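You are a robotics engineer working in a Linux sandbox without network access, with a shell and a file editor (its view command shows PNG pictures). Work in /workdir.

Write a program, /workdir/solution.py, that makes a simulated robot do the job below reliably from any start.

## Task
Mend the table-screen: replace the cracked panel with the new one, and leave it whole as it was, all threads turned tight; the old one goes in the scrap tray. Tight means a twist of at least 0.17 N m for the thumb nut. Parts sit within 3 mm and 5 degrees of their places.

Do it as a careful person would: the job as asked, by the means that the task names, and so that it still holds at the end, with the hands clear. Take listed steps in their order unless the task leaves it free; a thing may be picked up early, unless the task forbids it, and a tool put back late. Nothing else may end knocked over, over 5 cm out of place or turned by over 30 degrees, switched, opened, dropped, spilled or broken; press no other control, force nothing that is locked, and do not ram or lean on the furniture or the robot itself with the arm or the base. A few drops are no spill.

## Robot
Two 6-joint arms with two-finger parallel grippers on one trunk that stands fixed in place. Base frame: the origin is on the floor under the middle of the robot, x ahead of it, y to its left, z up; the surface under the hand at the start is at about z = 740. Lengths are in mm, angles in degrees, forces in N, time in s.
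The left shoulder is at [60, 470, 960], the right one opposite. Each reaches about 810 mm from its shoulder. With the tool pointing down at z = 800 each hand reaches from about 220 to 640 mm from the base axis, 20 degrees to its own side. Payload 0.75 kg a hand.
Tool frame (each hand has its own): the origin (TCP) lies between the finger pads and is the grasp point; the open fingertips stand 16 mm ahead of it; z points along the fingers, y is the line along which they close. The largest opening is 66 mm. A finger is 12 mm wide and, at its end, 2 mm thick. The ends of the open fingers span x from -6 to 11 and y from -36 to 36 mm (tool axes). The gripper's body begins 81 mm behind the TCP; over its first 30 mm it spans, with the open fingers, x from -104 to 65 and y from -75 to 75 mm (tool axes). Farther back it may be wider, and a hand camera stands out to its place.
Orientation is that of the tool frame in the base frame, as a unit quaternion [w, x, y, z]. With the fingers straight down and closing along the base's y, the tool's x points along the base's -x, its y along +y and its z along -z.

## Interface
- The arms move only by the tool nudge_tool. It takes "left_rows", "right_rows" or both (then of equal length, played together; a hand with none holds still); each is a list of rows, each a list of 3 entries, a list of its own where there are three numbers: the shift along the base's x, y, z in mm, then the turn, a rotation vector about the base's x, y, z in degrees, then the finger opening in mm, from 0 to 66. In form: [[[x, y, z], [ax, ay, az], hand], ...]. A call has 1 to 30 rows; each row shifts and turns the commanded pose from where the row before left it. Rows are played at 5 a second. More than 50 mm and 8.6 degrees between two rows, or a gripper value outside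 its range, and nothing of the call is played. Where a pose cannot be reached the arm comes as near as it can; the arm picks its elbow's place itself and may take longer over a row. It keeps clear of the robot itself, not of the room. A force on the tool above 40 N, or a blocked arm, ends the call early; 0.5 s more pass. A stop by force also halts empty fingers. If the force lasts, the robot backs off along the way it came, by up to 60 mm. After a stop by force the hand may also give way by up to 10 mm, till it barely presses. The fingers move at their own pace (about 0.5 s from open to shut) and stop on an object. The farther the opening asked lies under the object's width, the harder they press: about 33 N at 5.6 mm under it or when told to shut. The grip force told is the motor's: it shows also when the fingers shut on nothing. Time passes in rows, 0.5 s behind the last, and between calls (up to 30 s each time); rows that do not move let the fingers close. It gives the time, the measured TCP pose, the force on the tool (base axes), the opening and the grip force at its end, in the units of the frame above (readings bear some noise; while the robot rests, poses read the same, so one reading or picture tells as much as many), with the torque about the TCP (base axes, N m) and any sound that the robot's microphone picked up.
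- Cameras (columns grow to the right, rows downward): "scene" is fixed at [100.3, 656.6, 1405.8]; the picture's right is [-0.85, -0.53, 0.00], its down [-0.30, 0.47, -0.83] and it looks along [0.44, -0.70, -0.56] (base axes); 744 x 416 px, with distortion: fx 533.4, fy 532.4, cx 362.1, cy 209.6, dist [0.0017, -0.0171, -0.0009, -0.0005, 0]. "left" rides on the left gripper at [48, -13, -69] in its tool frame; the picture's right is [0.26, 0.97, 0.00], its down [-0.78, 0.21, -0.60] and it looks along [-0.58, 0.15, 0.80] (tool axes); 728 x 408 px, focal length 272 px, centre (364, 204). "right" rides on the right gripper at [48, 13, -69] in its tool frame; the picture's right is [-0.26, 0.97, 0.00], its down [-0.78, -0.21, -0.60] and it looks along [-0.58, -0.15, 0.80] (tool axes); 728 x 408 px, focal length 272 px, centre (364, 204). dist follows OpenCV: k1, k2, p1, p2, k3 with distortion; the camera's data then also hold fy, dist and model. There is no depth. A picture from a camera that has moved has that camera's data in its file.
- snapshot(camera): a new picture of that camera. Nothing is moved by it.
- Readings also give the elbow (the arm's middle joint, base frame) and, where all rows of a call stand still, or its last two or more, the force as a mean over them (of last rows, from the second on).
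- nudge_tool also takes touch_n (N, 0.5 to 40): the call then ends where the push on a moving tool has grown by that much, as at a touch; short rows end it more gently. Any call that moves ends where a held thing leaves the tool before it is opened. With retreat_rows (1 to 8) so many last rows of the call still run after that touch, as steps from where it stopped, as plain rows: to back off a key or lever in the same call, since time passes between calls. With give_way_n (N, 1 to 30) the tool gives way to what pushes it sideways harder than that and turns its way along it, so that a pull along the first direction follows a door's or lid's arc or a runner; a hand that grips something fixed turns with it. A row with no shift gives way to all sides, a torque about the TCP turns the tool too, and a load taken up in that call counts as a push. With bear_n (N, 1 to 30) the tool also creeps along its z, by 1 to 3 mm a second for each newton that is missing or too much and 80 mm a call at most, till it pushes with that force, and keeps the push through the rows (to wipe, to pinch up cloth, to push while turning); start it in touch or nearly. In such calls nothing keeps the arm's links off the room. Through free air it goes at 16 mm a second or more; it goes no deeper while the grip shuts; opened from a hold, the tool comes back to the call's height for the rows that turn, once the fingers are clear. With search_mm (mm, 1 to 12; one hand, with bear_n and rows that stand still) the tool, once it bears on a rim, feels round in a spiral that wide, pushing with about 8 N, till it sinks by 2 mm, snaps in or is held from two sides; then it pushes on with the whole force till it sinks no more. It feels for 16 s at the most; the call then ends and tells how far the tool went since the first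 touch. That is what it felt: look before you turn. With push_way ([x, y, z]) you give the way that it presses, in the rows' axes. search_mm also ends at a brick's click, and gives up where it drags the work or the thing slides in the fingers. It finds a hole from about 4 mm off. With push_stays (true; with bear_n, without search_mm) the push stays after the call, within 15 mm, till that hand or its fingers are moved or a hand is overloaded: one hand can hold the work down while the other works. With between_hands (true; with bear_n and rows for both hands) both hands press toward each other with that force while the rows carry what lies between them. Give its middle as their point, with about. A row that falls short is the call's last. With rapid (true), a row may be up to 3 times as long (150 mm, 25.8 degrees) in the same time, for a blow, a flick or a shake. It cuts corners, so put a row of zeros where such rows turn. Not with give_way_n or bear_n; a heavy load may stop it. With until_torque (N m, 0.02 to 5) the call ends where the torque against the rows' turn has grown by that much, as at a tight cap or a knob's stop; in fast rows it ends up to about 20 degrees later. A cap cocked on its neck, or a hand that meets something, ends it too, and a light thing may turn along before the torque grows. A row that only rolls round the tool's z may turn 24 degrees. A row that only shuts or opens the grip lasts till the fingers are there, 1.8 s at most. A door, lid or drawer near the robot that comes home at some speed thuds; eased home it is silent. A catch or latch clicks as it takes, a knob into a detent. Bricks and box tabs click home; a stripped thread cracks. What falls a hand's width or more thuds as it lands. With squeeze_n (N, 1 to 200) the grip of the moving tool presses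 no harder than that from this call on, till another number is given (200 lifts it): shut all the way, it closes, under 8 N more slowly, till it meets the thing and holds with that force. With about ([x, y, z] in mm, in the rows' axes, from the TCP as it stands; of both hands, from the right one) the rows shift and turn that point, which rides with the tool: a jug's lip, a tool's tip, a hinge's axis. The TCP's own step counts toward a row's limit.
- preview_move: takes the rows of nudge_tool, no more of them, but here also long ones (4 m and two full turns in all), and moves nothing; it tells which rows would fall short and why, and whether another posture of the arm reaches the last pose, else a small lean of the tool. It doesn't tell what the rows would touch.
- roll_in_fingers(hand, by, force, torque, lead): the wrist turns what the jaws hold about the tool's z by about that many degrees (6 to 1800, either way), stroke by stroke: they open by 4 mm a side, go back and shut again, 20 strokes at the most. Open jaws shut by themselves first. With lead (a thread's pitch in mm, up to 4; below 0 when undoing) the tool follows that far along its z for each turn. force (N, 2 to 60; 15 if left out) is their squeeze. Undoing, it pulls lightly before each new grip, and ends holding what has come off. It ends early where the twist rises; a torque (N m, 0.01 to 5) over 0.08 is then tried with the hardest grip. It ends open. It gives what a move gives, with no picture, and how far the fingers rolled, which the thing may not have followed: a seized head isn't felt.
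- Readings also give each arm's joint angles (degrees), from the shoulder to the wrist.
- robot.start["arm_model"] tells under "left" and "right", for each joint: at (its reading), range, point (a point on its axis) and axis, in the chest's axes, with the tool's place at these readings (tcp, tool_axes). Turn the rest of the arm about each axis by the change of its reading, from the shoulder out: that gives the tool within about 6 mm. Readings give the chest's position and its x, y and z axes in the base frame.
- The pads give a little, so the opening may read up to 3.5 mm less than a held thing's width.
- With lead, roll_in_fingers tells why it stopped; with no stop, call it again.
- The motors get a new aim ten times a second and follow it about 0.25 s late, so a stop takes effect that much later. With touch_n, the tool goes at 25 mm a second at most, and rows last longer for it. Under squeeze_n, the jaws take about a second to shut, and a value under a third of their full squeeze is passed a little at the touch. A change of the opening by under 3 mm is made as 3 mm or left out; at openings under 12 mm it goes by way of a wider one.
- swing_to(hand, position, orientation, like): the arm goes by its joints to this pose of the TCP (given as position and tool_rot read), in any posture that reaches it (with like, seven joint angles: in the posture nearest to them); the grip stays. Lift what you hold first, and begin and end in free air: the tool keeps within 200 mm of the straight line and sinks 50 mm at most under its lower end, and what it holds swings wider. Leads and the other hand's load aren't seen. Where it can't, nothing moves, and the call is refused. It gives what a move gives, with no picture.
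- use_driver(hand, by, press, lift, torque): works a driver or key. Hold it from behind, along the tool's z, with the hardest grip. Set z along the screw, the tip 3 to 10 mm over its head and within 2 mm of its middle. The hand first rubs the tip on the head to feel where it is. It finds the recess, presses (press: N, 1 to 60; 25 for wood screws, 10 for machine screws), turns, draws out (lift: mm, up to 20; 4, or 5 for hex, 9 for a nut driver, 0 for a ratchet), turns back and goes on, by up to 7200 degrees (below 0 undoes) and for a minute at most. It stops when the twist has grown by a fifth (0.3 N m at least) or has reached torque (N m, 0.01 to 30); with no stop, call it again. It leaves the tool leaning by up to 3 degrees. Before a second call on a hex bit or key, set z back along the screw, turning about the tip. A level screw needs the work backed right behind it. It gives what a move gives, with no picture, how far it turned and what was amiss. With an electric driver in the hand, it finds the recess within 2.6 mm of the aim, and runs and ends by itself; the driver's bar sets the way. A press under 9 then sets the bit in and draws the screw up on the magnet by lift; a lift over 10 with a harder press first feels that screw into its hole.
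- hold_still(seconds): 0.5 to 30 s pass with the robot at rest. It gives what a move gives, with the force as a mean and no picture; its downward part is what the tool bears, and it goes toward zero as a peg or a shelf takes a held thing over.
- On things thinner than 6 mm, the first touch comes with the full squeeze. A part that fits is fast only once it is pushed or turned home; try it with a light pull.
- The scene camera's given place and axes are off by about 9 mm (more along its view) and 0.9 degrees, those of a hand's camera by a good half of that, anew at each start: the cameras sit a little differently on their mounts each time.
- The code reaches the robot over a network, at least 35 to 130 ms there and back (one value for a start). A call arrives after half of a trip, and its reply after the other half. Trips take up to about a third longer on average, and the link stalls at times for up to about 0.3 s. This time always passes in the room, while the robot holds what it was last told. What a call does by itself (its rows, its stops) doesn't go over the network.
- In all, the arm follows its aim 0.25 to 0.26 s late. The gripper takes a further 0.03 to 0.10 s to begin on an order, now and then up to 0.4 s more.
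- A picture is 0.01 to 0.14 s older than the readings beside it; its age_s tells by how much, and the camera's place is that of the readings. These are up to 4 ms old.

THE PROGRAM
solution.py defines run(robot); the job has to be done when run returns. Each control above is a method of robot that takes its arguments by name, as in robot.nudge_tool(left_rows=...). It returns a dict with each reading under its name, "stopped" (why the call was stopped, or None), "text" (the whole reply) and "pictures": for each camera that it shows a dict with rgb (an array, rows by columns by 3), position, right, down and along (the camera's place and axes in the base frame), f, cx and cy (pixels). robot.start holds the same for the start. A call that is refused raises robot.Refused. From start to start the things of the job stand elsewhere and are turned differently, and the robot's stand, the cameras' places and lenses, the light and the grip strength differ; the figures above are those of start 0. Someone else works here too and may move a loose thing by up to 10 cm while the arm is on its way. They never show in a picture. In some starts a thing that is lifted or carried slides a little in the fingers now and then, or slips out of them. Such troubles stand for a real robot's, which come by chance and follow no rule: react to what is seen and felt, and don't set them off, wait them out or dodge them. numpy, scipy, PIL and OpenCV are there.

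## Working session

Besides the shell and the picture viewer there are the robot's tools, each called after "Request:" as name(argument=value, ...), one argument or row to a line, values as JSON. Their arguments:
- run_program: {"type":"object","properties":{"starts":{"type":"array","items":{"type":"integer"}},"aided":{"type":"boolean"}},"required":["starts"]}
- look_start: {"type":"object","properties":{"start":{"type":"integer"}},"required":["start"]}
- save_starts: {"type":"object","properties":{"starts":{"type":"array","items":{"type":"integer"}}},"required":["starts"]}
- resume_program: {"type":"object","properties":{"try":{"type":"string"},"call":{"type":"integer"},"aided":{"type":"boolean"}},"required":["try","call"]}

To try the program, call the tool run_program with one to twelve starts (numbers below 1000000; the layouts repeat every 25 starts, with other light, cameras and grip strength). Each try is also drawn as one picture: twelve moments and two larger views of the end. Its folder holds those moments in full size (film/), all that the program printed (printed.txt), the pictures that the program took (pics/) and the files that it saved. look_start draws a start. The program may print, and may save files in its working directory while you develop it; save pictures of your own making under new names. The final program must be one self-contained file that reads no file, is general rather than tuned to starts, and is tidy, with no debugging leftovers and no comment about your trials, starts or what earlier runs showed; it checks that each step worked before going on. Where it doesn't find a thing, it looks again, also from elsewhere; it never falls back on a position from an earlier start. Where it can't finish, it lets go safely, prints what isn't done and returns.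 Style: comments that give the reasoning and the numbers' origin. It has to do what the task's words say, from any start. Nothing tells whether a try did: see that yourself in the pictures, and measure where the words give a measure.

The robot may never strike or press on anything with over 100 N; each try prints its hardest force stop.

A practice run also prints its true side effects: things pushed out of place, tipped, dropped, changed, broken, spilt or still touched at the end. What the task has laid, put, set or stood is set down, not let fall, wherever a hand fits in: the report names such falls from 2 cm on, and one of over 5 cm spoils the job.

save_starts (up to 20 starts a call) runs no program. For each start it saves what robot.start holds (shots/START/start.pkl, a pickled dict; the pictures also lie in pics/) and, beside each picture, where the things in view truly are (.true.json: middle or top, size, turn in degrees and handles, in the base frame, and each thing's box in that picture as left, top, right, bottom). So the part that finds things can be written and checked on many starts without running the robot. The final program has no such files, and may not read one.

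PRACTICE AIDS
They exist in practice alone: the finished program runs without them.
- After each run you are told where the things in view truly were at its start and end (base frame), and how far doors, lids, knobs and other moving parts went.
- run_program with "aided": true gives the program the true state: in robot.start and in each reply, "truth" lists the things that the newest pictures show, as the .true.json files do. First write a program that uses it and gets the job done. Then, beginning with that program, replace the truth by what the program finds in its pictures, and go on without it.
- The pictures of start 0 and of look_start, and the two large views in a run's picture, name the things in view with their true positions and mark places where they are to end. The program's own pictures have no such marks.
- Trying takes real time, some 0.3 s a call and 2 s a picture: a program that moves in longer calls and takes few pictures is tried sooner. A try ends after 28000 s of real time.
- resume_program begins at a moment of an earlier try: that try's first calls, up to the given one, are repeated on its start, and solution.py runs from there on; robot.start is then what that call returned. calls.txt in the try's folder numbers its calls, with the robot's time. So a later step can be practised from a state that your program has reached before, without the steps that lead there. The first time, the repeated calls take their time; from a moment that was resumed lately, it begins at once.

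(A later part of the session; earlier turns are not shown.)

```bash
cd /workdir; cut -c1-260 runs/054_start159/log.txt | tail -n 120
```

```text
[44 133s] slid (425.6,37.4,740.7|0.2 0.1 -0.1) to (425.5,38.4,740.0|-0.0 -0.0 0.6)
[49 140s]   fit r 1.00 screen:1.00/7 rail:1.00/7 nutR:1.00/21 s1.1 screen(425.5,36.6,740.1|-0.0 -0.0 0.1)
[49 140s] CHECKPOINT 49
[49 140s] STEP unscrew left thumb nut
[52 153s]   fit l 0.97 screen:1.00/57 rail:0.95/58 nutL:0.90/15 nutR:1.00/9 old:0.97/25 s0.9 screen(424.3,37.5,740.1|-0.0 -0.0 -0.2)
[55 160s]   fit l 0.94 screen:0.97/16 rail:0.96/50 nutL:0.85/34 old:1.00/37 s1.8 screen(425.7,36.6,740.3|0.0 -0.0 -0.0)
[59 167s]   fit l 0.91 screen:0.81/39 rail:0.96/35 nutL:0.87/38 old:1.00/37 s1.5 screen(426.3,36.1,740.5|0.0 -0.0 0.2)
[62 172s] stroke 0 152.20 (426.3,36.1,740.5|0.0 -0.0 0.2)
[66 175s]   fit l 0.88 screen:0.92/56 rail:0.89/40 nutL:0.55/20 old:1.00/36 s1.3 screen(426.6,36.2,740.6|0.0 -0.1 0.0)
[66 175s] loosen 4 (426.6,36.2,740.6|0.0 -0.1 0.0) 0.04155322658147297
[71 186s]   fit l 0.86 screen:0.69/39 rail:0.86/37 nutL:0.89/38 old:1.00/37 s1.3 screen(426.9,36.0,740.8|0.0 -0.1 0.0)
[72 188s] stroke 1 153.07 (426.9,36.0,740.8|0.0 -0.1 0.0)
[77 198s]   fit l 0.91 screen:0.77/39 rail:0.96/38 nutL:0.92/37 old:0.97/37 s1.3 screen(427.1,36.0,740.8|0.0 -0.1 0.1)
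[77 198s] stroke 2 154.24 (427.1,36.0,740.8|0.0 -0.1 0.1)
[82 210s]   fit l 0.95 screen:0.89/39 rail:0.97/39 nutL:0.95/37 old:1.00/37 s0.9 screen(426.9,36.2,740.8|0.0 -0.1 0.2)
[82 210s] stroke 3 155.11 (426.9,36.2,740.8|0.0 -0.1 0.2)
[87 221s]   fit l 0.89 screen:0.72/41 rail:0.96/38 nutL:0.89/38 old:1.00/37 s1.2 screen(426.4,37.0,740.8|0.0 -0.1 1.0)
[90 226s] stroke 4 156.05 (426.4,37.0,740.8|0.0 -0.1 1.0)
[95 236s]   fit l 0.92 screen:0.85/39 rail:0.94/40 nutL:0.92/38 old:0.97/37 s0.9 screen(426.6,37.4,740.9|0.0 -0.1 1.0)
[96 239s] stroke 5 156.89 (426.6,37.4,740.9|0.0 -0.1 1.0)
[101 249s]   fit l 0.89 screen:0.69/38 rail:0.93/43 nutL:0.97/37 old:0.97/37 s1.2 screen(426.6,37.5,740.8|0.0 -0.1 0.6)
[101 249s] stroke 6 158.08 (426.6,37.5,740.8|0.0 -0.1 0.6)
[106 259s]   fit l 0.92 nutL:0.87/23 screen:1.00/11 rail:0.94/20 s1.0 nutL(0.3,0.2,20.0|0.0 -179.8 0.8) screen(426.5,37.5,740.7|0.0 -0.1 0.6)
[106 259s] CHECKPOINT 106
[106 259s] STEP park left
[106 259s] park at (320.0,110.0,740.0|0.0 0.0 180.0)
[112 286s] touch at (321.8,108.9,741.2|0.6 -0.2 -180.0)
[116 291s]   fit l 0.92 nutL:0.92/35 s1.1 nutL(322.3,107.8,740.1|0.0 -0.0 179.9)
[116 291s] CHECKPOINT 116
[116 291s] STEP unscrew right thumb nut
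[120 306s]   fit r 0.98 screen:1.00/61 rail:0.96/53 nutR:0.91/17 old:1.00/25 s1.0 screen(425.7,37.6,740.4|-0.1 -0.1 0.2)
[123 312s]   fit r 0.95 screen:0.99/36 rail:0.96/48 nutR:0.90/36 old:0.97/37 s1.0 screen(426.4,37.9,740.4|-0.1 -0.1 0.3)
[127 318s]   fit r 0.93 screen:1.00/14 rail:0.85/18 nutR:0.95/38 s1.0 screen(426.2,38.0,740.3|-0.1 -0.0 0.5)
[129 322s] stroke 0 152.15 (426.2,38.0,740.3|-0.1 -0.0 0.5)
[133 325s]   fit r 1.00 screen:1.00/11 rail:1.00/13 nutR:1.00/20 s0.4 screen(427.0,38.1,740.3|-0.1 -0.0 0.2)
[133 325s] loosen 4 (427.0,38.1,740.3|-0.1 -0.0 0.2) 0.018909721694851576
[138 336s]   fit r 0.92 screen:1.00/13 rail:0.85/18 nutR:0.92/38 s1.1 screen(426.3,38.5,740.3|-0.1 0.0 0.6)
[140 339s] stroke 1 153.03 (426.3,38.5,740.3|-0.1 0.0 0.6)
[145 350s]   fit r 0.97 screen:1.00/14 rail:0.88/18 nutR:1.00/37 s0.9 screen(426.7,38.1,740.3|-0.1 0.1 0.2)
[145 350s] stroke 2 153.78 (426.7,38.1,740.3|-0.1 0.1 0.2)
[150 361s]   fit r 0.96 screen:1.00/14 rail:0.95/19 nutR:0.95/37 s1.3 screen(426.0,38.0,740.1|-0.2 0.1 0.6)
[151 364s] stroke 3 155.02 (426.0,38.0,740.1|-0.2 0.1 0.6)
[156 374s]   fit r 0.97 screen:1.00/13 rail:0.88/18 nutR:1.00/37 s0.7 screen(426.3,37.9,740.2|-0.2 0.1 0.5)
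[156 374s] stroke 4 155.68 (426.3,37.9,740.2|-0.2 0.1 0.5)
[161 386s]   fit r 0.98 screen:1.00/13 rail:0.98/18 nutR:0.97/38 s0.9 screen(426.2,37.9,740.3|-0.2 0.1 0.5)
[163 389s] stroke 5 156.52 (426.2,37.9,740.3|-0.2 0.1 0.5)
[168 400s]   fit r 0.97 screen:1.00/13 rail:0.95/19 nutR:0.97/38 s1.5 screen(425.4,35.9,740.2|-0.2 0.0 0.1)
[171 404s] stroke 6 157.58 (425.4,35.9,740.2|-0.2 0.0 0.1)
[176 413s]   fit r 0.95 nutR:1.00/19 screen:0.73/16 rail:0.98/47 old:1.00/26 s0.7 nutR(0.2,-0.0,18.6|-0.0 179.8 -0.1) screen(425.4,35.8,740.3|-0.2 0.1 0.1)
[176 413s] CHECKPOINT 176
[176 413s] STEP park right
[176 413s] park at (320.0,-30.0,740.0|0.0 0.0 180.0)
[182 432s] touch at (321.0,-29.0,740.4|-0.2 -0.3 179.9)
[186 437s]   fit r 0.92 nutR:0.92/34 s0.4 nutR(320.9,-29.2,740.0|0.0 0.0 179.9)
[186 437s] CHECKPOINT 186
[186 437s] STEP lift_rail
[190 451s]   fit l 0.99 screen:1.00/58 rail:0.97/53 old:1.00/25 s1.5 screen(424.7,35.6,740.0|-0.1 -0.1 0.3)
[193 460s]   fit l 1.00 screen:0.65/3 rail:1.00/32 s1.0 screen(424.7,36.0,739.9|0.0 -0.1 -0.2)
[198 469s]   fit l 0.96 rail:1.00/41 screen:0.88/22 s0.8 rail(3.1,0.1,19.1|-115.7 116.8 -20.5) screen(424.8,35.9,739.9|0.0 -0.1 -0.1)
[198 469s] TEST held [([426.0, 33.0, 935.0], -90.0, 1)] (424.1,36.9,920.5|0.8 -0.1 0.3)
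[198 469s] CHECKPOINT 198
[198 469s] STEP test_drop left
[201 487s] TEST DROP side (428.1,433.0,787.5|-46.1 -51.7 -73.7)
[206 497s]   fit l 0.99 rail:0.99/52 s0.9 rail(376.5,425.9,739.9|-0.0 0.0 93.8)
[206 497s] TEST lies [([433.0, 426.0, 754.0], -177.0, 0)] est (376.5,425.9,739.9|-0.0 0.0 93.8)
[206 497s] CHECKPOINT 206
[206 497s] STEP fetch rail
[208 503s]   fit l 0.80 rail:0.80/66 s0.8 rail(376.0,426.9,739.9|-0.0 0.0 93.8)
[210 510s]   lies [0.51 0.35 0.41 0.25 0.45 0.27]
[210 510s]   fit l FAIL 0.51 rail:0.51/84 s0.3 rail(378.0,420.5,739.9|0.0 0.0 94.0)
[210 510s] lie 0 [0.35 0.41 0.45 0.51] [1 2 4 0] (378.0,420.5,739.9|0.0 0.0 94.0) [([433.0, 426.0, 754.0], -177.0, 0)]
[213 526s]   lies [0.56 0.23 0.38 0.51 0.38 0.46]
[213 526s]   fit l FAIL 0.56 rail:0.56/71 s0.3 rail(383.5,428.1,739.9|-0.0 -0.0 94.0)
[213 526s] lie 0 [0.77 0.79 0.83 1.06] [3 2 4 0] (383.5,428.1,739.9|-0.0 -0.0 94.0) [([433.0, 426.0, 754.0], -177.0, 0)]
[215 536s]   lies [0.97 0.62 0.62 0.58 0.55 0.71]
[215 536s]   fit l 0.98 rail:0.98/72 s1.0 rail(373.9,426.7,740.1|-0.0 -0.0 94.0)
[215 536s] lie 0 [1.38 1.4  1.44 2.03] [4 2 5 0] (373.9,426.7,740.1|-0.0 -0.0 94.0) [([433.0, 426.0, 754.0], -177.0, 0)]
[218 548s]   fit l FAIL 0.59 rail:0.59/81 s1.1 rail(373.9,426.7,740.1|-0.0 -0.0 94.0)
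[219 548s]   fit l FAIL 0.59 rail:0.59/81 s1.1 rail(373.9,426.7,740.1|-0.0 -0.0 94.0)
[219 548s] TROUBLE the rail isn't seen where it should be
[219 548s] CHECKPOINT 219t
[219 548s] CHECKPOINT 219
[219 548s] STEP recover
[226 564s]   fit l 0.96 screen:0.96/71 old:0.97/54 s1.5 screen(424.4,36.5,739.5|0.1 -0.2 0.3)
[226 564s] CHECKPOINT 226
[226 564s] STEP fetch rail
[228 571s]   fit l 0.76 rail:0.76/67 s0.5 rail(374.0,426.7,740.2|-0.0 -0.0 93.8)
[230 579s]   lies [0.52 0.34 0.41 0.27 0.44 0.28]
[230 579s]   fit l FAIL 0.52 rail:0.52/84 s0.3 rail(377.1,420.5,740.1|0.0 0.0 94.1)
[230 579s] lie 0 [0.34 0.41 0.44 0.52] [1 2 4 0] (377.1,420.5,740.1|0.0 0.0 94.1) [([433.0, 426.0, 754.0], -177.0, 0)]
[233 594s]   lies [0.27 0.39 0.37 0.26 0.37 0.47]
[233 594s]   fit l FAIL 0.38 rail:0.38/72 s0.1 rail(377.7,434.8,755.8|88.9 -82.5 60.0)
[233 594s] lie 4 [0.75 0.77 0.79 0.81] [5 2 0 4] (377.7,434.8,755.8|88.9 -82.5 60.0) [([433.0, 426.0, 754.0], -177.0, 0)]
[235 603s]   lies [0.96 0.58 0.59 0.53 0.54 0.71]
[235 603s]   fit l 0.96 rail:0.96/73 s1.0 rail(372.3,426.5,740.3|-0.0 -0.0 93.9)
[235 603s] lie 0 [1.35 1.37 1.46 1.74] [4 2 5 0] (372.3,426.5,740.3|-0.0 -0.0 93.9) [([433.0, 426.0, 754.0], -177.0, 0)]
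[238 616s]   fit l FAIL 0.58 rail:0.58/81 s1.0 rail(372.3,426.5,740.3|-0.0 -0.0 93.9)
[239 616s]   fit l FAIL 0.58 rail:0.58/81 s0.9 rail(372.3,426.5,740.3|-0.0 -0.0 93.9)
[239 616s] TROUBLE the rail isn't seen where it should be
[239 616s] CHECKPOINT 239t
[239 616s] CHECKPOINT 239
[239 616s] STEP recover
[246 632s]   fit l 0.96 screen:0.97/68 old:0.95/54 s0.7 screen(424.6,37.0,739.3|0.1 -0.3 0.2)
[246 632s] CHECKPOINT 246
[246 632s] STEP fetch rail
[248 640s]   fit l 0.75 rail:0.75/67 s0.3 rail(373.2,426.8,740.3|-0.0 -0.0 93.8)
[250 648s]   lies [0.51 0.35 0.42 0.27 0.44 0.28]
[250 648s]   fit l FAIL 0.51 rail:0.51/84 s0.4 rail(376.2,420.4,740.3|0.0 0.0 94.2)
[250 648s] lie 0 [0.35 0.42 0.44 0.51] [1 2 4 0] (376.2,420.4,740.3|0.0 0.0 94.2) [([433.0, 426.0, 754.0], -177.0, 0)]
[253 661s]   lies [0.36 0.42 0.36 0.32 0.39 0.45]
[253 661s]   fit l FAIL 0.42 rail:0.42/72 s2.3 rail(382.2,430.3,740.2|-0.0 -0.0 96.5)
[253 661s] lie 0 [0.77 0.78 0.83 0.86] [1 2 4 0] (382.2,430.3,740.2|-0.0 -0.0 96.5) [([433.0, 426.0, 754.0], -177.0, 0)]
[255 670s]   lies [0.99 0.61 0.6  0.58 0.56 0.71]
[255 670s]   fit l 1.00 rail:1.00/72 s0.7 rail(372.3,426.4,740.3|-0.0 -0.0 93.9)
[255 670s] lie 0 [1.38 1.38 1.43 1.85] [2 4 5 0] (372.3,426.4,740.3|-0.0 -0.0 93.9) [([433.0, 426.0, 754.0], -177.0, 0)]
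[258 684s]   fit l FAIL 0.57 rail:0.57/79 s1.3 rail(372.3,426.4,740.3|-0.0 -0.0 93.9)
[259 684s]   fit l FAIL 0.57 rail:0.57/79 s1.1 rail(372.3,426.4,740.3|-0.0 -0.0 93.9)
[259 684s] TROUBLE the rail isn't seen where it should be
[259 684s] CHECKPOINT 259t
[259 684s] EST screen(424.6,37.1,739.2|0.1 -0.3 0.2) rail(372.3,426.4,740.3|-0.0 -0.0 93.9) nutL(322.3,108.4,740.1|0.0 -0.0 179.9) nutR(321.0,-28.7,740.0|0.0 0.0 179.9) new(378.5,216.8,747.9|0.0 -0.1 80.7) tray(375.1,-170.9,739.9|-0.0 -0.0 4.2)
```

```bash
cd /workdir; cat dev/sheet.py; OMP_NUM_THREADS=1 python3 dev/sheet.py runs/054_start159 206 208 210 213 215 218
```

```text
import cv2,numpy as np,sys,glob
d=sys.argv[1]; ims=[cv2.imread(sorted(glob.glob(f'{d}/L{int(n):04d}_*.jpg'))[-1]) for n in sys.argv[2:]]
if len(ims)%2: ims.append(ims[0]*0)
cv2.imwrite('/tmp/g.png',np.vstack([np.hstack(ims[i:i+2]) for i in range(0,len(ims),2)]))
```

View /tmp/g.png

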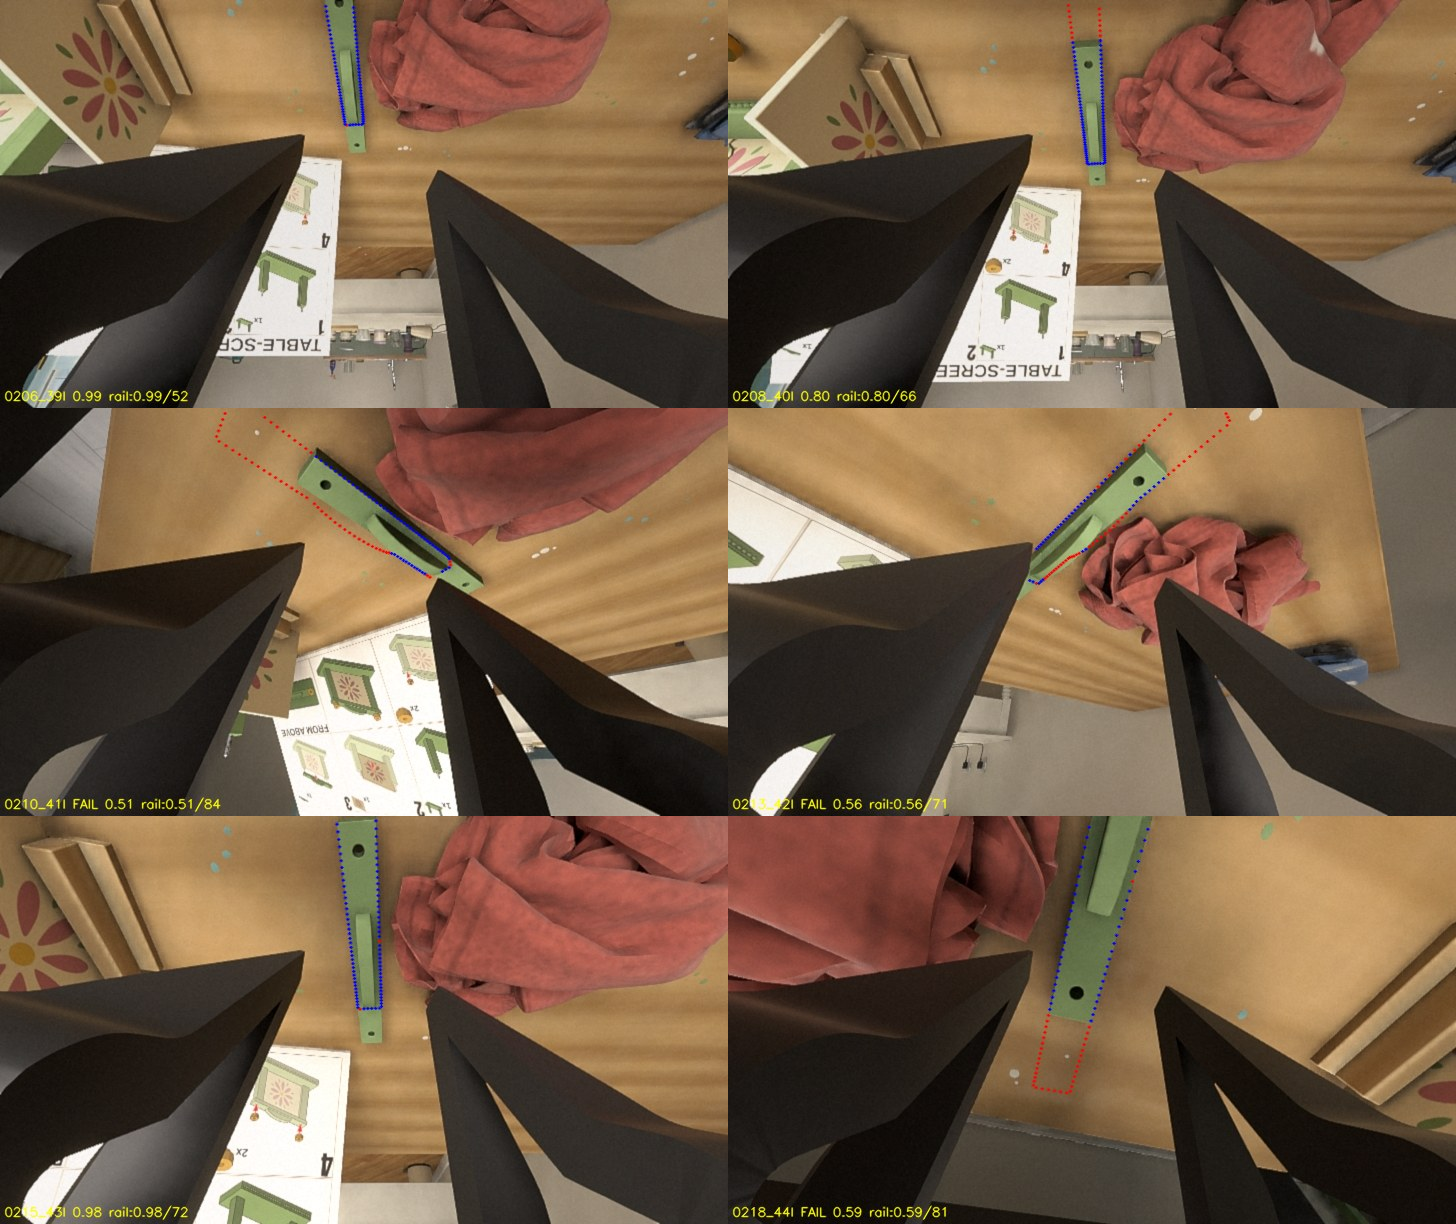

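```bash
cd /workdir; grep -n "TEST DROP" runs/054_start150/log.txt | head; awk '/TEST DROP/{c++} c>=1' runs/054_start150/log.txt | cut -c1-230 | tail -n 62
```

```text
79:[202 470s] TEST DROP side (369.2,360.8,807.9|-44.9 -55.6 -68.7)
[209 486s] TEST lies [([373.0, 341.0, 754.0], 177.0, 0)] est (376.9,342.2,739.9|0.0 0.0 86.3)
[209 486s] CHECKPOINT 209
[209 486s] STEP fetch rail
[211 493s]   fit l 0.96 rail:0.96/66 s1.0 rail(374.2,342.1,739.9|0.0 0.0 86.4)
[213 500s]   lies [0.56 0.61 0.82 0.39 0.54 0.33]
[213 500s]   fit l 0.85 rail:0.85/70 s2.3 rail(381.0,347.7,751.4|66.5 -70.9 66.7)
[213 500s] lie 2 [0.54 0.56 0.61 0.82] [4 0 1 2] (381.0,347.7,751.4|66.5 -70.9 66.7) [([373.0, 341.0, 754.0], 177.0, 0)]
[215 513s]   lies [0.55 0.81 0.7  0.53 0.47 0.49]
[215 513s]   fit l 0.71 rail:0.71/83 s1.9 rail(374.5,347.4,751.6|66.5 -70.9 66.5)
[215 513s] lie 2 [1.01 1.11 1.42 1.53] [4 0 1 2] (374.5,347.4,751.6|66.5 -70.9 66.5) [([373.0, 341.0, 754.0], 177.0, 0)]
[217 524s]   lies [0.99 0.62 0.61 0.56 0.59 0.56]
[217 524s]   fit l 0.68 rail:0.68/59 s2.5 rail(366.3,352.4,751.5|66.4 -71.1 66.4)
[217 524s] lie 2 [1.59 2.04 2.1  2.14] [4 1 0 2] (366.3,352.4,751.5|66.4 -71.1 66.4) [([373.0, 341.0, 754.0], 177.0, 0)]
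[217 524s] rescue left 12.0 () (366.3,352.4,751.5|66.4 -71.1 66.4) (431.2,342.0,764.5|-6.1 -179.9 0.0)
[220 535s]   fit l 0.60 rail:0.60/47 s0.5 rail(367.4,352.5,751.5|66.3 -71.1 66.3)
[222 538s]   fit l FAIL 0.53 rail:0.53/47 s1.4 rail(367.4,352.5,751.5|66.3 -71.1 66.3)
[223 538s]   fit l FAIL 0.54 rail:0.54/47 s0.8 rail(367.4,352.5,751.5|66.3 -71.1 66.3)
[223 538s] TROUBLE the rail isn't seen where it should be
[223 538s] CHECKPOINT 223t
[223 538s] CHECKPOINT 223
[223 538s] STEP recover
[229 550s]   fit l 0.85 screen:0.74/68 old:0.99/55 s0.9 screen(429.6,31.2,739.3|0.1 -0.2 -0.5)
[229 550s] CHECKPOINT 229
[229 550s] STEP fetch rail
[231 557s]   fit l 0.67 rail:0.67/59 s0.6 rail(362.2,352.8,751.5|66.5 -71.0 66.6)
[233 564s]   lies [0.55 0.61 0.82 0.41 0.54 0.32]
[233 564s]   fit l 0.85 rail:0.85/69 s2.0 rail(373.7,348.5,751.3|66.6 -70.9 66.7)
[233 564s] lie 2 [0.54 0.55 0.61 0.82] [4 0 1 2] (373.7,348.5,751.3|66.6 -70.9 66.7) [([373.0, 341.0, 754.0], 177.0, 0)]
[235 578s]   lies [0.52 0.83 0.7  0.56 0.51 0.49]
[235 578s]   fit l 0.71 rail:0.71/79 s1.8 rail(375.0,347.2,751.5|66.4 -70.9 66.5)
[235 578s] lie 2 [1.05 1.07 1.44 1.52] [4 0 1 2] (375.0,347.2,751.5|66.4 -70.9 66.5) [([373.0, 341.0, 754.0], 177.0, 0)]
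[237 589s]   lies [0.98 0.65 0.6  0.54 0.6  0.59]
[237 589s]   fit l 0.67 rail:0.67/59 s2.8 rail(367.2,352.7,751.4|66.4 -71.1 66.4)
[237 589s] lie 2 [1.65 2.05 2.09 2.13] [4 0 1 2] (367.2,352.7,751.4|66.4 -71.1 66.4) [([373.0, 341.0, 754.0], 177.0, 0)]
[237 589s] rescue left 12.0 () (367.2,352.7,751.4|66.4 -71.1 66.4) (432.1,342.3,764.4|-6.1 -179.9 0.0)
[240 599s]   fit l 0.62 rail:0.62/47 s0.4 rail(367.8,352.7,751.4|66.3 -71.1 66.3)
[242 602s]   fit l FAIL 0.56 rail:0.56/47 s1.4 rail(367.8,352.7,751.4|66.3 -71.1 66.3)
[243 602s]   fit l FAIL 0.56 rail:0.56/47 s0.4 rail(367.8,352.7,751.4|66.3 -71.1 66.3)
[243 602s] TROUBLE the rail isn't seen where it should be
[243 602s] CHECKPOINT 243t
[243 602s] CHECKPOINT 243
[243 602s] STEP recover
[249 613s]   fit l 0.86 screen:0.76/68 old:0.99/55 s0.7 screen(430.4,30.8,739.5|0.1 -0.2 -0.5)
[249 613s] CHECKPOINT 249
[249 613s] STEP fetch rail
[251 620s]   fit l 0.66 rail:0.66/59 s0.6 rail(362.5,353.1,751.5|66.4 -71.0 66.4)
[253 628s]   lies [0.54 0.61 0.82 0.38 0.53 0.34]
[253 628s]   fit l 0.86 rail:0.86/70 s2.4 rail(373.9,348.6,751.3|66.6 -70.9 66.6)
[253 628s] lie 2 [0.53 0.54 0.61 0.82] [4 0 1 2] (373.9,348.6,751.3|66.6 -70.9 66.6) [([373.0, 341.0, 754.0], 177.0, 0)]
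[255 641s]   lies [0.54 0.83 0.71 0.55 0.51 0.41]
[255 641s]   fit l 0.72 rail:0.72/79 s1.8 rail(374.9,347.1,751.5|66.4 -71.0 66.5)
[255 641s] lie 2 [1.04 1.08 1.43 1.53] [4 0 1 2] (374.9,347.1,751.5|66.4 -71.0 66.5) [([373.0, 341.0, 754.0], 177.0, 0)]
[257 652s]   lies [0.98 0.59 0.67 0.53 0.58 0.55]
[257 652s]   fit l 0.69 rail:0.69/58 s0.5 rail(363.6,353.0,751.4|66.4 -71.1 66.4)
[257 652s] lie 2 [1.62 2.02 2.06 2.2 ] [4 1 0 2] (363.6,353.0,751.4|66.4 -71.1 66.4) [([373.0, 341.0, 754.0], 177.0, 0)]
[257 652s] rescue left 12.0 () (363.6,353.0,751.4|66.4 -71.1 66.4) (428.5,342.5,764.4|-6.1 -179.9 0.0)
[260 662s]   fit l 0.63 rail:0.63/47 s1.3 rail(366.4,352.9,751.5|66.2 -71.2 66.3)
[262 665s]   fit l FAIL 0.56 rail:0.56/47 s1.4 rail(366.4,352.9,751.5|66.2 -71.2 66.3)
[263 665s]   fit l FAIL 0.57 rail:0.57/47 s0.7 rail(366.4,352.9,751.5|66.2 -71.2 66.3)
[263 665s] TROUBLE the rail isn't seen where it should be
[263 665s] CHECKPOINT 263t
[263 665s] EST screen(430.3,31.0,739.5|0.1 -0.2 -0.5) rail(366.4,352.9,751.5|66.2 -71.2 66.3) nutL(322.8,106.5,740.1|0.0 0.0 179.9) nutR(321.6,-59.1,740.1|-0.0 -0.0 -179.8) new(382.6,221.6,748.0|0.0 -0.0 66.7) tray(396.7,-201.1,73
```

```bash
cd /workdir; awk '/TEST DROP/{c++} c>=1' runs/054_start165/log.txt | cut -c1-230 | tail -n 36; cat src/b_shapes.py | sed -n 60,188p
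```

```text
[224 554s] STEP fetch rail
[226 562s]   fit l 0.99 rail:0.99/69 s0.9 rail(270.4,27.3,740.0|-0.0 -0.0 0.3)
[230 574s]   fit r 1.00 rail:1.00/76 s1.0 rail(271.0,27.9,740.1|0.0 -0.0 -0.1)
[234 584s] TEST held [([266.0, 29.0, 796.0], -90.0, 0)] (271.1,27.4,781.8|-0.2 0.2 -0.5)
[234 584s] CHECKPOINT 234
[234 584s] STEP test_drop right
[237 601s] TEST DROP high (288.6,-4.3,896.5|82.1 -0.6 -159.0)
[238 603s] TROUBLE the right arm can't reach [244.  29. 927.]
[238 603s] CHECKPOINT 238t
[238 603s] CHECKPOINT 238
[238 603s] STEP recover
[243 609s]   fit l 0.98 screen:0.95/57 old:1.00/57 s1.2 screen(443.7,-8.6,739.6|0.0 -0.1 0.3)
[243 609s] TEST held [([303.0, -1.0, 752.0], 88.0, 90)] (288.1,-4.4,896.5|81.9 -0.8 -159.1)
[243 609s] CHECKPOINT 243
[243 609s] STEP test_drop right
[250 647s] TEST DROP edge (247.9,123.2,749.2|-1.0 16.8 -8.0)
[258 666s]   fit l 0.64 rail:0.64/80 s0.7 rail(306.9,-3.4,740.0|0.0 0.0 -2.8)
[258 666s] TEST lies [([306.0, 0.0, 752.0], 87.0, 90)] est (306.9,-3.4,740.0|0.0 0.0 -2.8)
[258 666s] CHECKPOINT 258
[258 666s] STEP fetch rail
[261 677s]   fit r 0.65 rail:0.65/78 s0.8 rail(307.5,-2.4,740.0|0.0 0.0 -3.1)
[264 686s]   fit r FAIL 0.47 rail:0.47/77 s0.6 rail(307.5,-2.4,740.0|0.0 0.0 -3.1)
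[265 686s]   fit r FAIL 0.52 rail:0.52/82 s1.2 rail(307.5,-2.4,740.0|0.0 0.0 -3.1)
[265 686s] TROUBLE the rail isn't seen where it should be
[265 686s] CHECKPOINT 265t
[265 686s] CHECKPOINT 265
[265 686s] STEP recover
[271 699s]   fit r 0.95 screen:0.97/74 old:0.93/60 s0.7 screen(443.4,-8.2,739.6|-0.0 -0.2 0.2)
[271 699s] CHECKPOINT 271
[271 699s] STEP fetch rail
[273 704s]   fit r 0.67 rail:0.67/78 s0.7 rail(307.3,-2.2,739.9|0.0 0.1 -3.1)
[276 713s]   fit r FAIL 0.52 rail:0.52/82 s3.3 rail(307.3,-2.2,739.9|0.0 0.1 -3.1)
[277 713s]   fit r FAIL 0.52 rail:0.52/82 s1.2 rail(307.3,-2.2,739.9|0.0 0.1 -3.1)
[277 713s] TROUBLE the rail isn't seen where it should be
[277 713s] CHECKPOINT 277t
[277 713s] EST screen(443.6,-8.3,739.7|-0.0 -0.2 0.2) rail(307.3,-2.2,739.9|0.0 0.1 -3.1) nutL(341.8,57.8,740.1|0.0 -0.0 -180.0) nutR(341.5,-77.3,740.0|0.0 0.0 -179.6) new(369.8,179.4,747.9|0.0 -0.0 96.8) tray(377.9,-228.7,739.9|0
        corners = self.corners[triangles[:, :3]]
        areas = norm(np.cross(corners[:, 1] - corners[:, 0], corners[:, 2] - corners[:, 0]), axis=1) / 2
        count = int(np.clip(areas.sum() / 150, 40, 250))
        pick = np.searchsorted(np.cumsum(areas), (np.arange(count) + 0.5) / count * areas.sum())
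        points = np.einsum("nk,nkd->nd", random.dirichlet([1, 1, 1], count), corners[pick])
        return points, self.normals[triangles[pick, 3]] * areas.sum() / count

    def gap(self, points):
        """How far points (in the prism's frame) lie outside; never more than the true gap."""
        return (points @ self.normals.T - self.levels).max(-1)


def box(x, y, z, paint, trust=1.0):
    return Prism([(x[0], y[0]), (x[1], y[0]), (x[1], y[1]), (x[0], y[1])], z, paint, 2, trust)


def disc(y, radius, z, paint, trust=1.0, sides=32):
    angle = np.arange(sides) * 2 * np.pi / sides
    return Prism(np.c_[radius * np.cos(angle), y + radius * np.sin(angle)], z, paint, 2, trust)


def stand_shape():
    # The base's edges are rounded and its long sides are beaded, so its outline counts less.
    parts = [box((-40.1, 40.1), (-108.9, 108.9), (3, 17), GREEN, 0.4),
             box((-37, 37), (-106, 106), (0, BASE_TOP), GREEN, 0),
             box((-42, 42), (-105, 105), (7, 13), OTHER, 0)]
    height = (BASE_TOP, POST_TOP)
    for side in (1, -1):
        cheek = (side * 73.3, side * 81.5)
        parts += [box((-10.7, 10.7), (side * 81.5, side * 97.7), height, GREEN),
                  box((-10.7, -3.6), cheek, height, GREEN), box((3.6, 10.7), cheek, height, GREEN),
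                  disc(side * STUD_Y, 3, (POST_TOP, STUD_TOP), OTHER, 0, 8)]
    return parts


def rail_shape():
    angle = np.linspace(0, np.pi, 17)
    crest = np.c_[48 * np.cos(angle), 12 + 16.8 * np.sin(angle)]
    return [box((-11.8, 11.8), (-103.8, 103.8), (0.1, 11.9), GREEN),
            Prism(crest, (-5.2, 5.2), GREEN, 0, 0.4)]


HEAD = np.array([0, 0, 9.75])  # the middle of a nut's head


def nut_shape():
    # The twelve-sided head, 25 mm over its corners, is taken as round; a collar lies under it.
    return [disc(0, 12.2, (4.5, NUT_HIGH), BRASS), disc(0, 7.9, (0, 4.5), BRASS, 0.5, 16)]


def resting(shape, axes):
    """The pose of a shape that is turned so and lies on the plane z = 0, over the origin."""
    corners = np.concatenate([prism.corners for prism in shape]) @ axes.T
    return pose((*-(corners.min(0) + corners.max(0))[:2] / 2, -corners[:, 2].min()), axes)


# A nut comes to rest upright, upside down, on the rim of its head, or on both collar and rim.
NUT_LIES = [resting(nut_shape(), turn(UP * yaw) @ turn([0, tilt, 0]))
            for tilt, yaw in [(0, 0), (180, 0), *product((90, 46), range(0, 360, 20))]]
# So does the rail, with its bar for the head and its crest for the collar.
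RAIL_LIES = [resting(rail_shape(), turn([0, tilt, 0])) for tilt in (0, 90, -90, 112, -112, 180)]


def panel_shape():
    return [box((-3, 3), (-PANEL_HALF, PANEL_HALF), (0, PANEL_HIGH), CREAM)]


def flower_shape(side):
    """The eight petals painted on one face of a panel. They tell it from the leaflet's paper."""
    half = np.array([(11.6, 0.7), (18, 3.5), (24, 5.2), (31, 6.0), (37, 5.5), (42, 3.8), (45, 1.2)])
    petal = np.r_[half, half[::-1] * [1, -1]]
    return [Prism(petal @ turn(UP * angle)[:2, :2] + [0, PANEL_HIGH / 2], (side * 3, side * 3.02), PINK, 0, 0.25)
            for angle in range(0, 360, 45)]


FLOWERS = {side: flower_shape(side) for side in (1, -1)}
BLOOM = np.array([(0, y, PANEL_HIGH / 2 + z) for y, z in product(range(-40, 41, 8), repeat=2)
                  if 12 < np.hypot(y, z) < 42])  # points all over the flower
# Seen from right above, a panel's face may look like the table or like the panel's top; only the
# top's other edge is sure to show.
PANEL_FROM_ABOVE = [box((-3, 3), (-PANEL_HALF, PANEL_HALF), (PANEL_HIGH - 0.2, PANEL_HIGH), STRIPE),
                    box((-2.9, 2.9), (0.1 - PANEL_HALF, PANEL_HALF - 0.1), (0, PANEL_HIGH - 0.2), OTHER, 0)]


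def holder_shape():
    """The slotted holder, in the frame of the panel that stands in it."""
    return [box((-35, 35), (-50, 50), (-HOLDER_FLOOR, 0), WOOD, 0),
            box((-20, 20), (-50, 50), (0, 30 - HOLDER_FLOOR), WOOD, 0)]


def tray_shape():
    """220 x 170 mm, long side along x, with rounded corners."""
    outline = [(sx * x, sy * y) for sx, sy, order in ((1, 1, 1), (-1, 1, -1), (-1, -1, 1), (1, -1, -1))
               for x, y in ((110, 74), (107, 82), (99, 85))[::order]]
    walls = [box((-98, 98), (side * 81, side * 84.5), (1, TRAY_RIM - 0.5), BLACK, 0) for side in (1, -1)]
    walls += [box((side * 106, side * 109.5), (-73, 73), (1, TRAY_RIM - 0.5), BLACK, 0) for side in (1, -1)]
    return [Prism(outline, (0, TRAY_RIM), BLACK, 2, 0.3)] + walls


def leaflet_shape():
    """The room that is left to the leaflet, which leans back behind the screen (screen's frame)."""
    return [Prism([(0, 60), (280, 208), (280, 260), (0, 260)], (-150, 330), NOTHING, 1, 0)]


PLATFORM = box((0, 160), (-400, 400), (780, 880), OTHER, 0)  # the front of what bears the arms
# The robot itself keeps these points of a hand beyond x = 176 or over z = 838, as its readings go.
# That matches what preview_move tells near the platform to about 3 mm.
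GUARDED = np.r_[box((-22, 62), (-78, 78), (-150, -76), OTHER).points,
                Prism([(-39, 16), (39, 16), (71, -76), (-71, -76)], (-25, 30), OTHER, 0).points]

GRIPPER_BODY = [box((-104, 65), (-75, 75), (-111, -81), OTHER, 0),  # with its wrist and its camera
                box((-104, 80), (-80, 80), (-150, -111), OTHER, 0),
                box((-50, 50), (-50, 50), (-240, -150), OTHER, 0),
                box((30, 75), (-40, 40), (-81, -58), OTHER, 0)]


@lru_cache
def gripper_shape(opening):
    """A gripper with its fingers so far open, in its tool frame."""
    parts = list(GRIPPER_BODY)
    for side in (1, -1):
        inner = side * opening / 2
        parts += [Prism([(16, -2), (16, 9), (0, 12), (0, -8)], (inner, inner + side * 9), OTHER, 1, 0),
                  Prism([(0, -8), (0, 12), (-27, 18), (-27, -17)], (inner, inner + side * 21), OTHER, 1, 0),
                  Prism([(-27, -17), (-27, 18), (-42, 24), (-81, 24), (-81, -35)],
                        (inner + side * 3, inner + side * 45), OTHER, 1, 0)]
    return parts
```

```bash
cd /workdir; OMP_NUM_THREADS=1 python3 dev/sheet.py runs/054_start150 211 213 215 217 220 222
```

```text
(no output)
```

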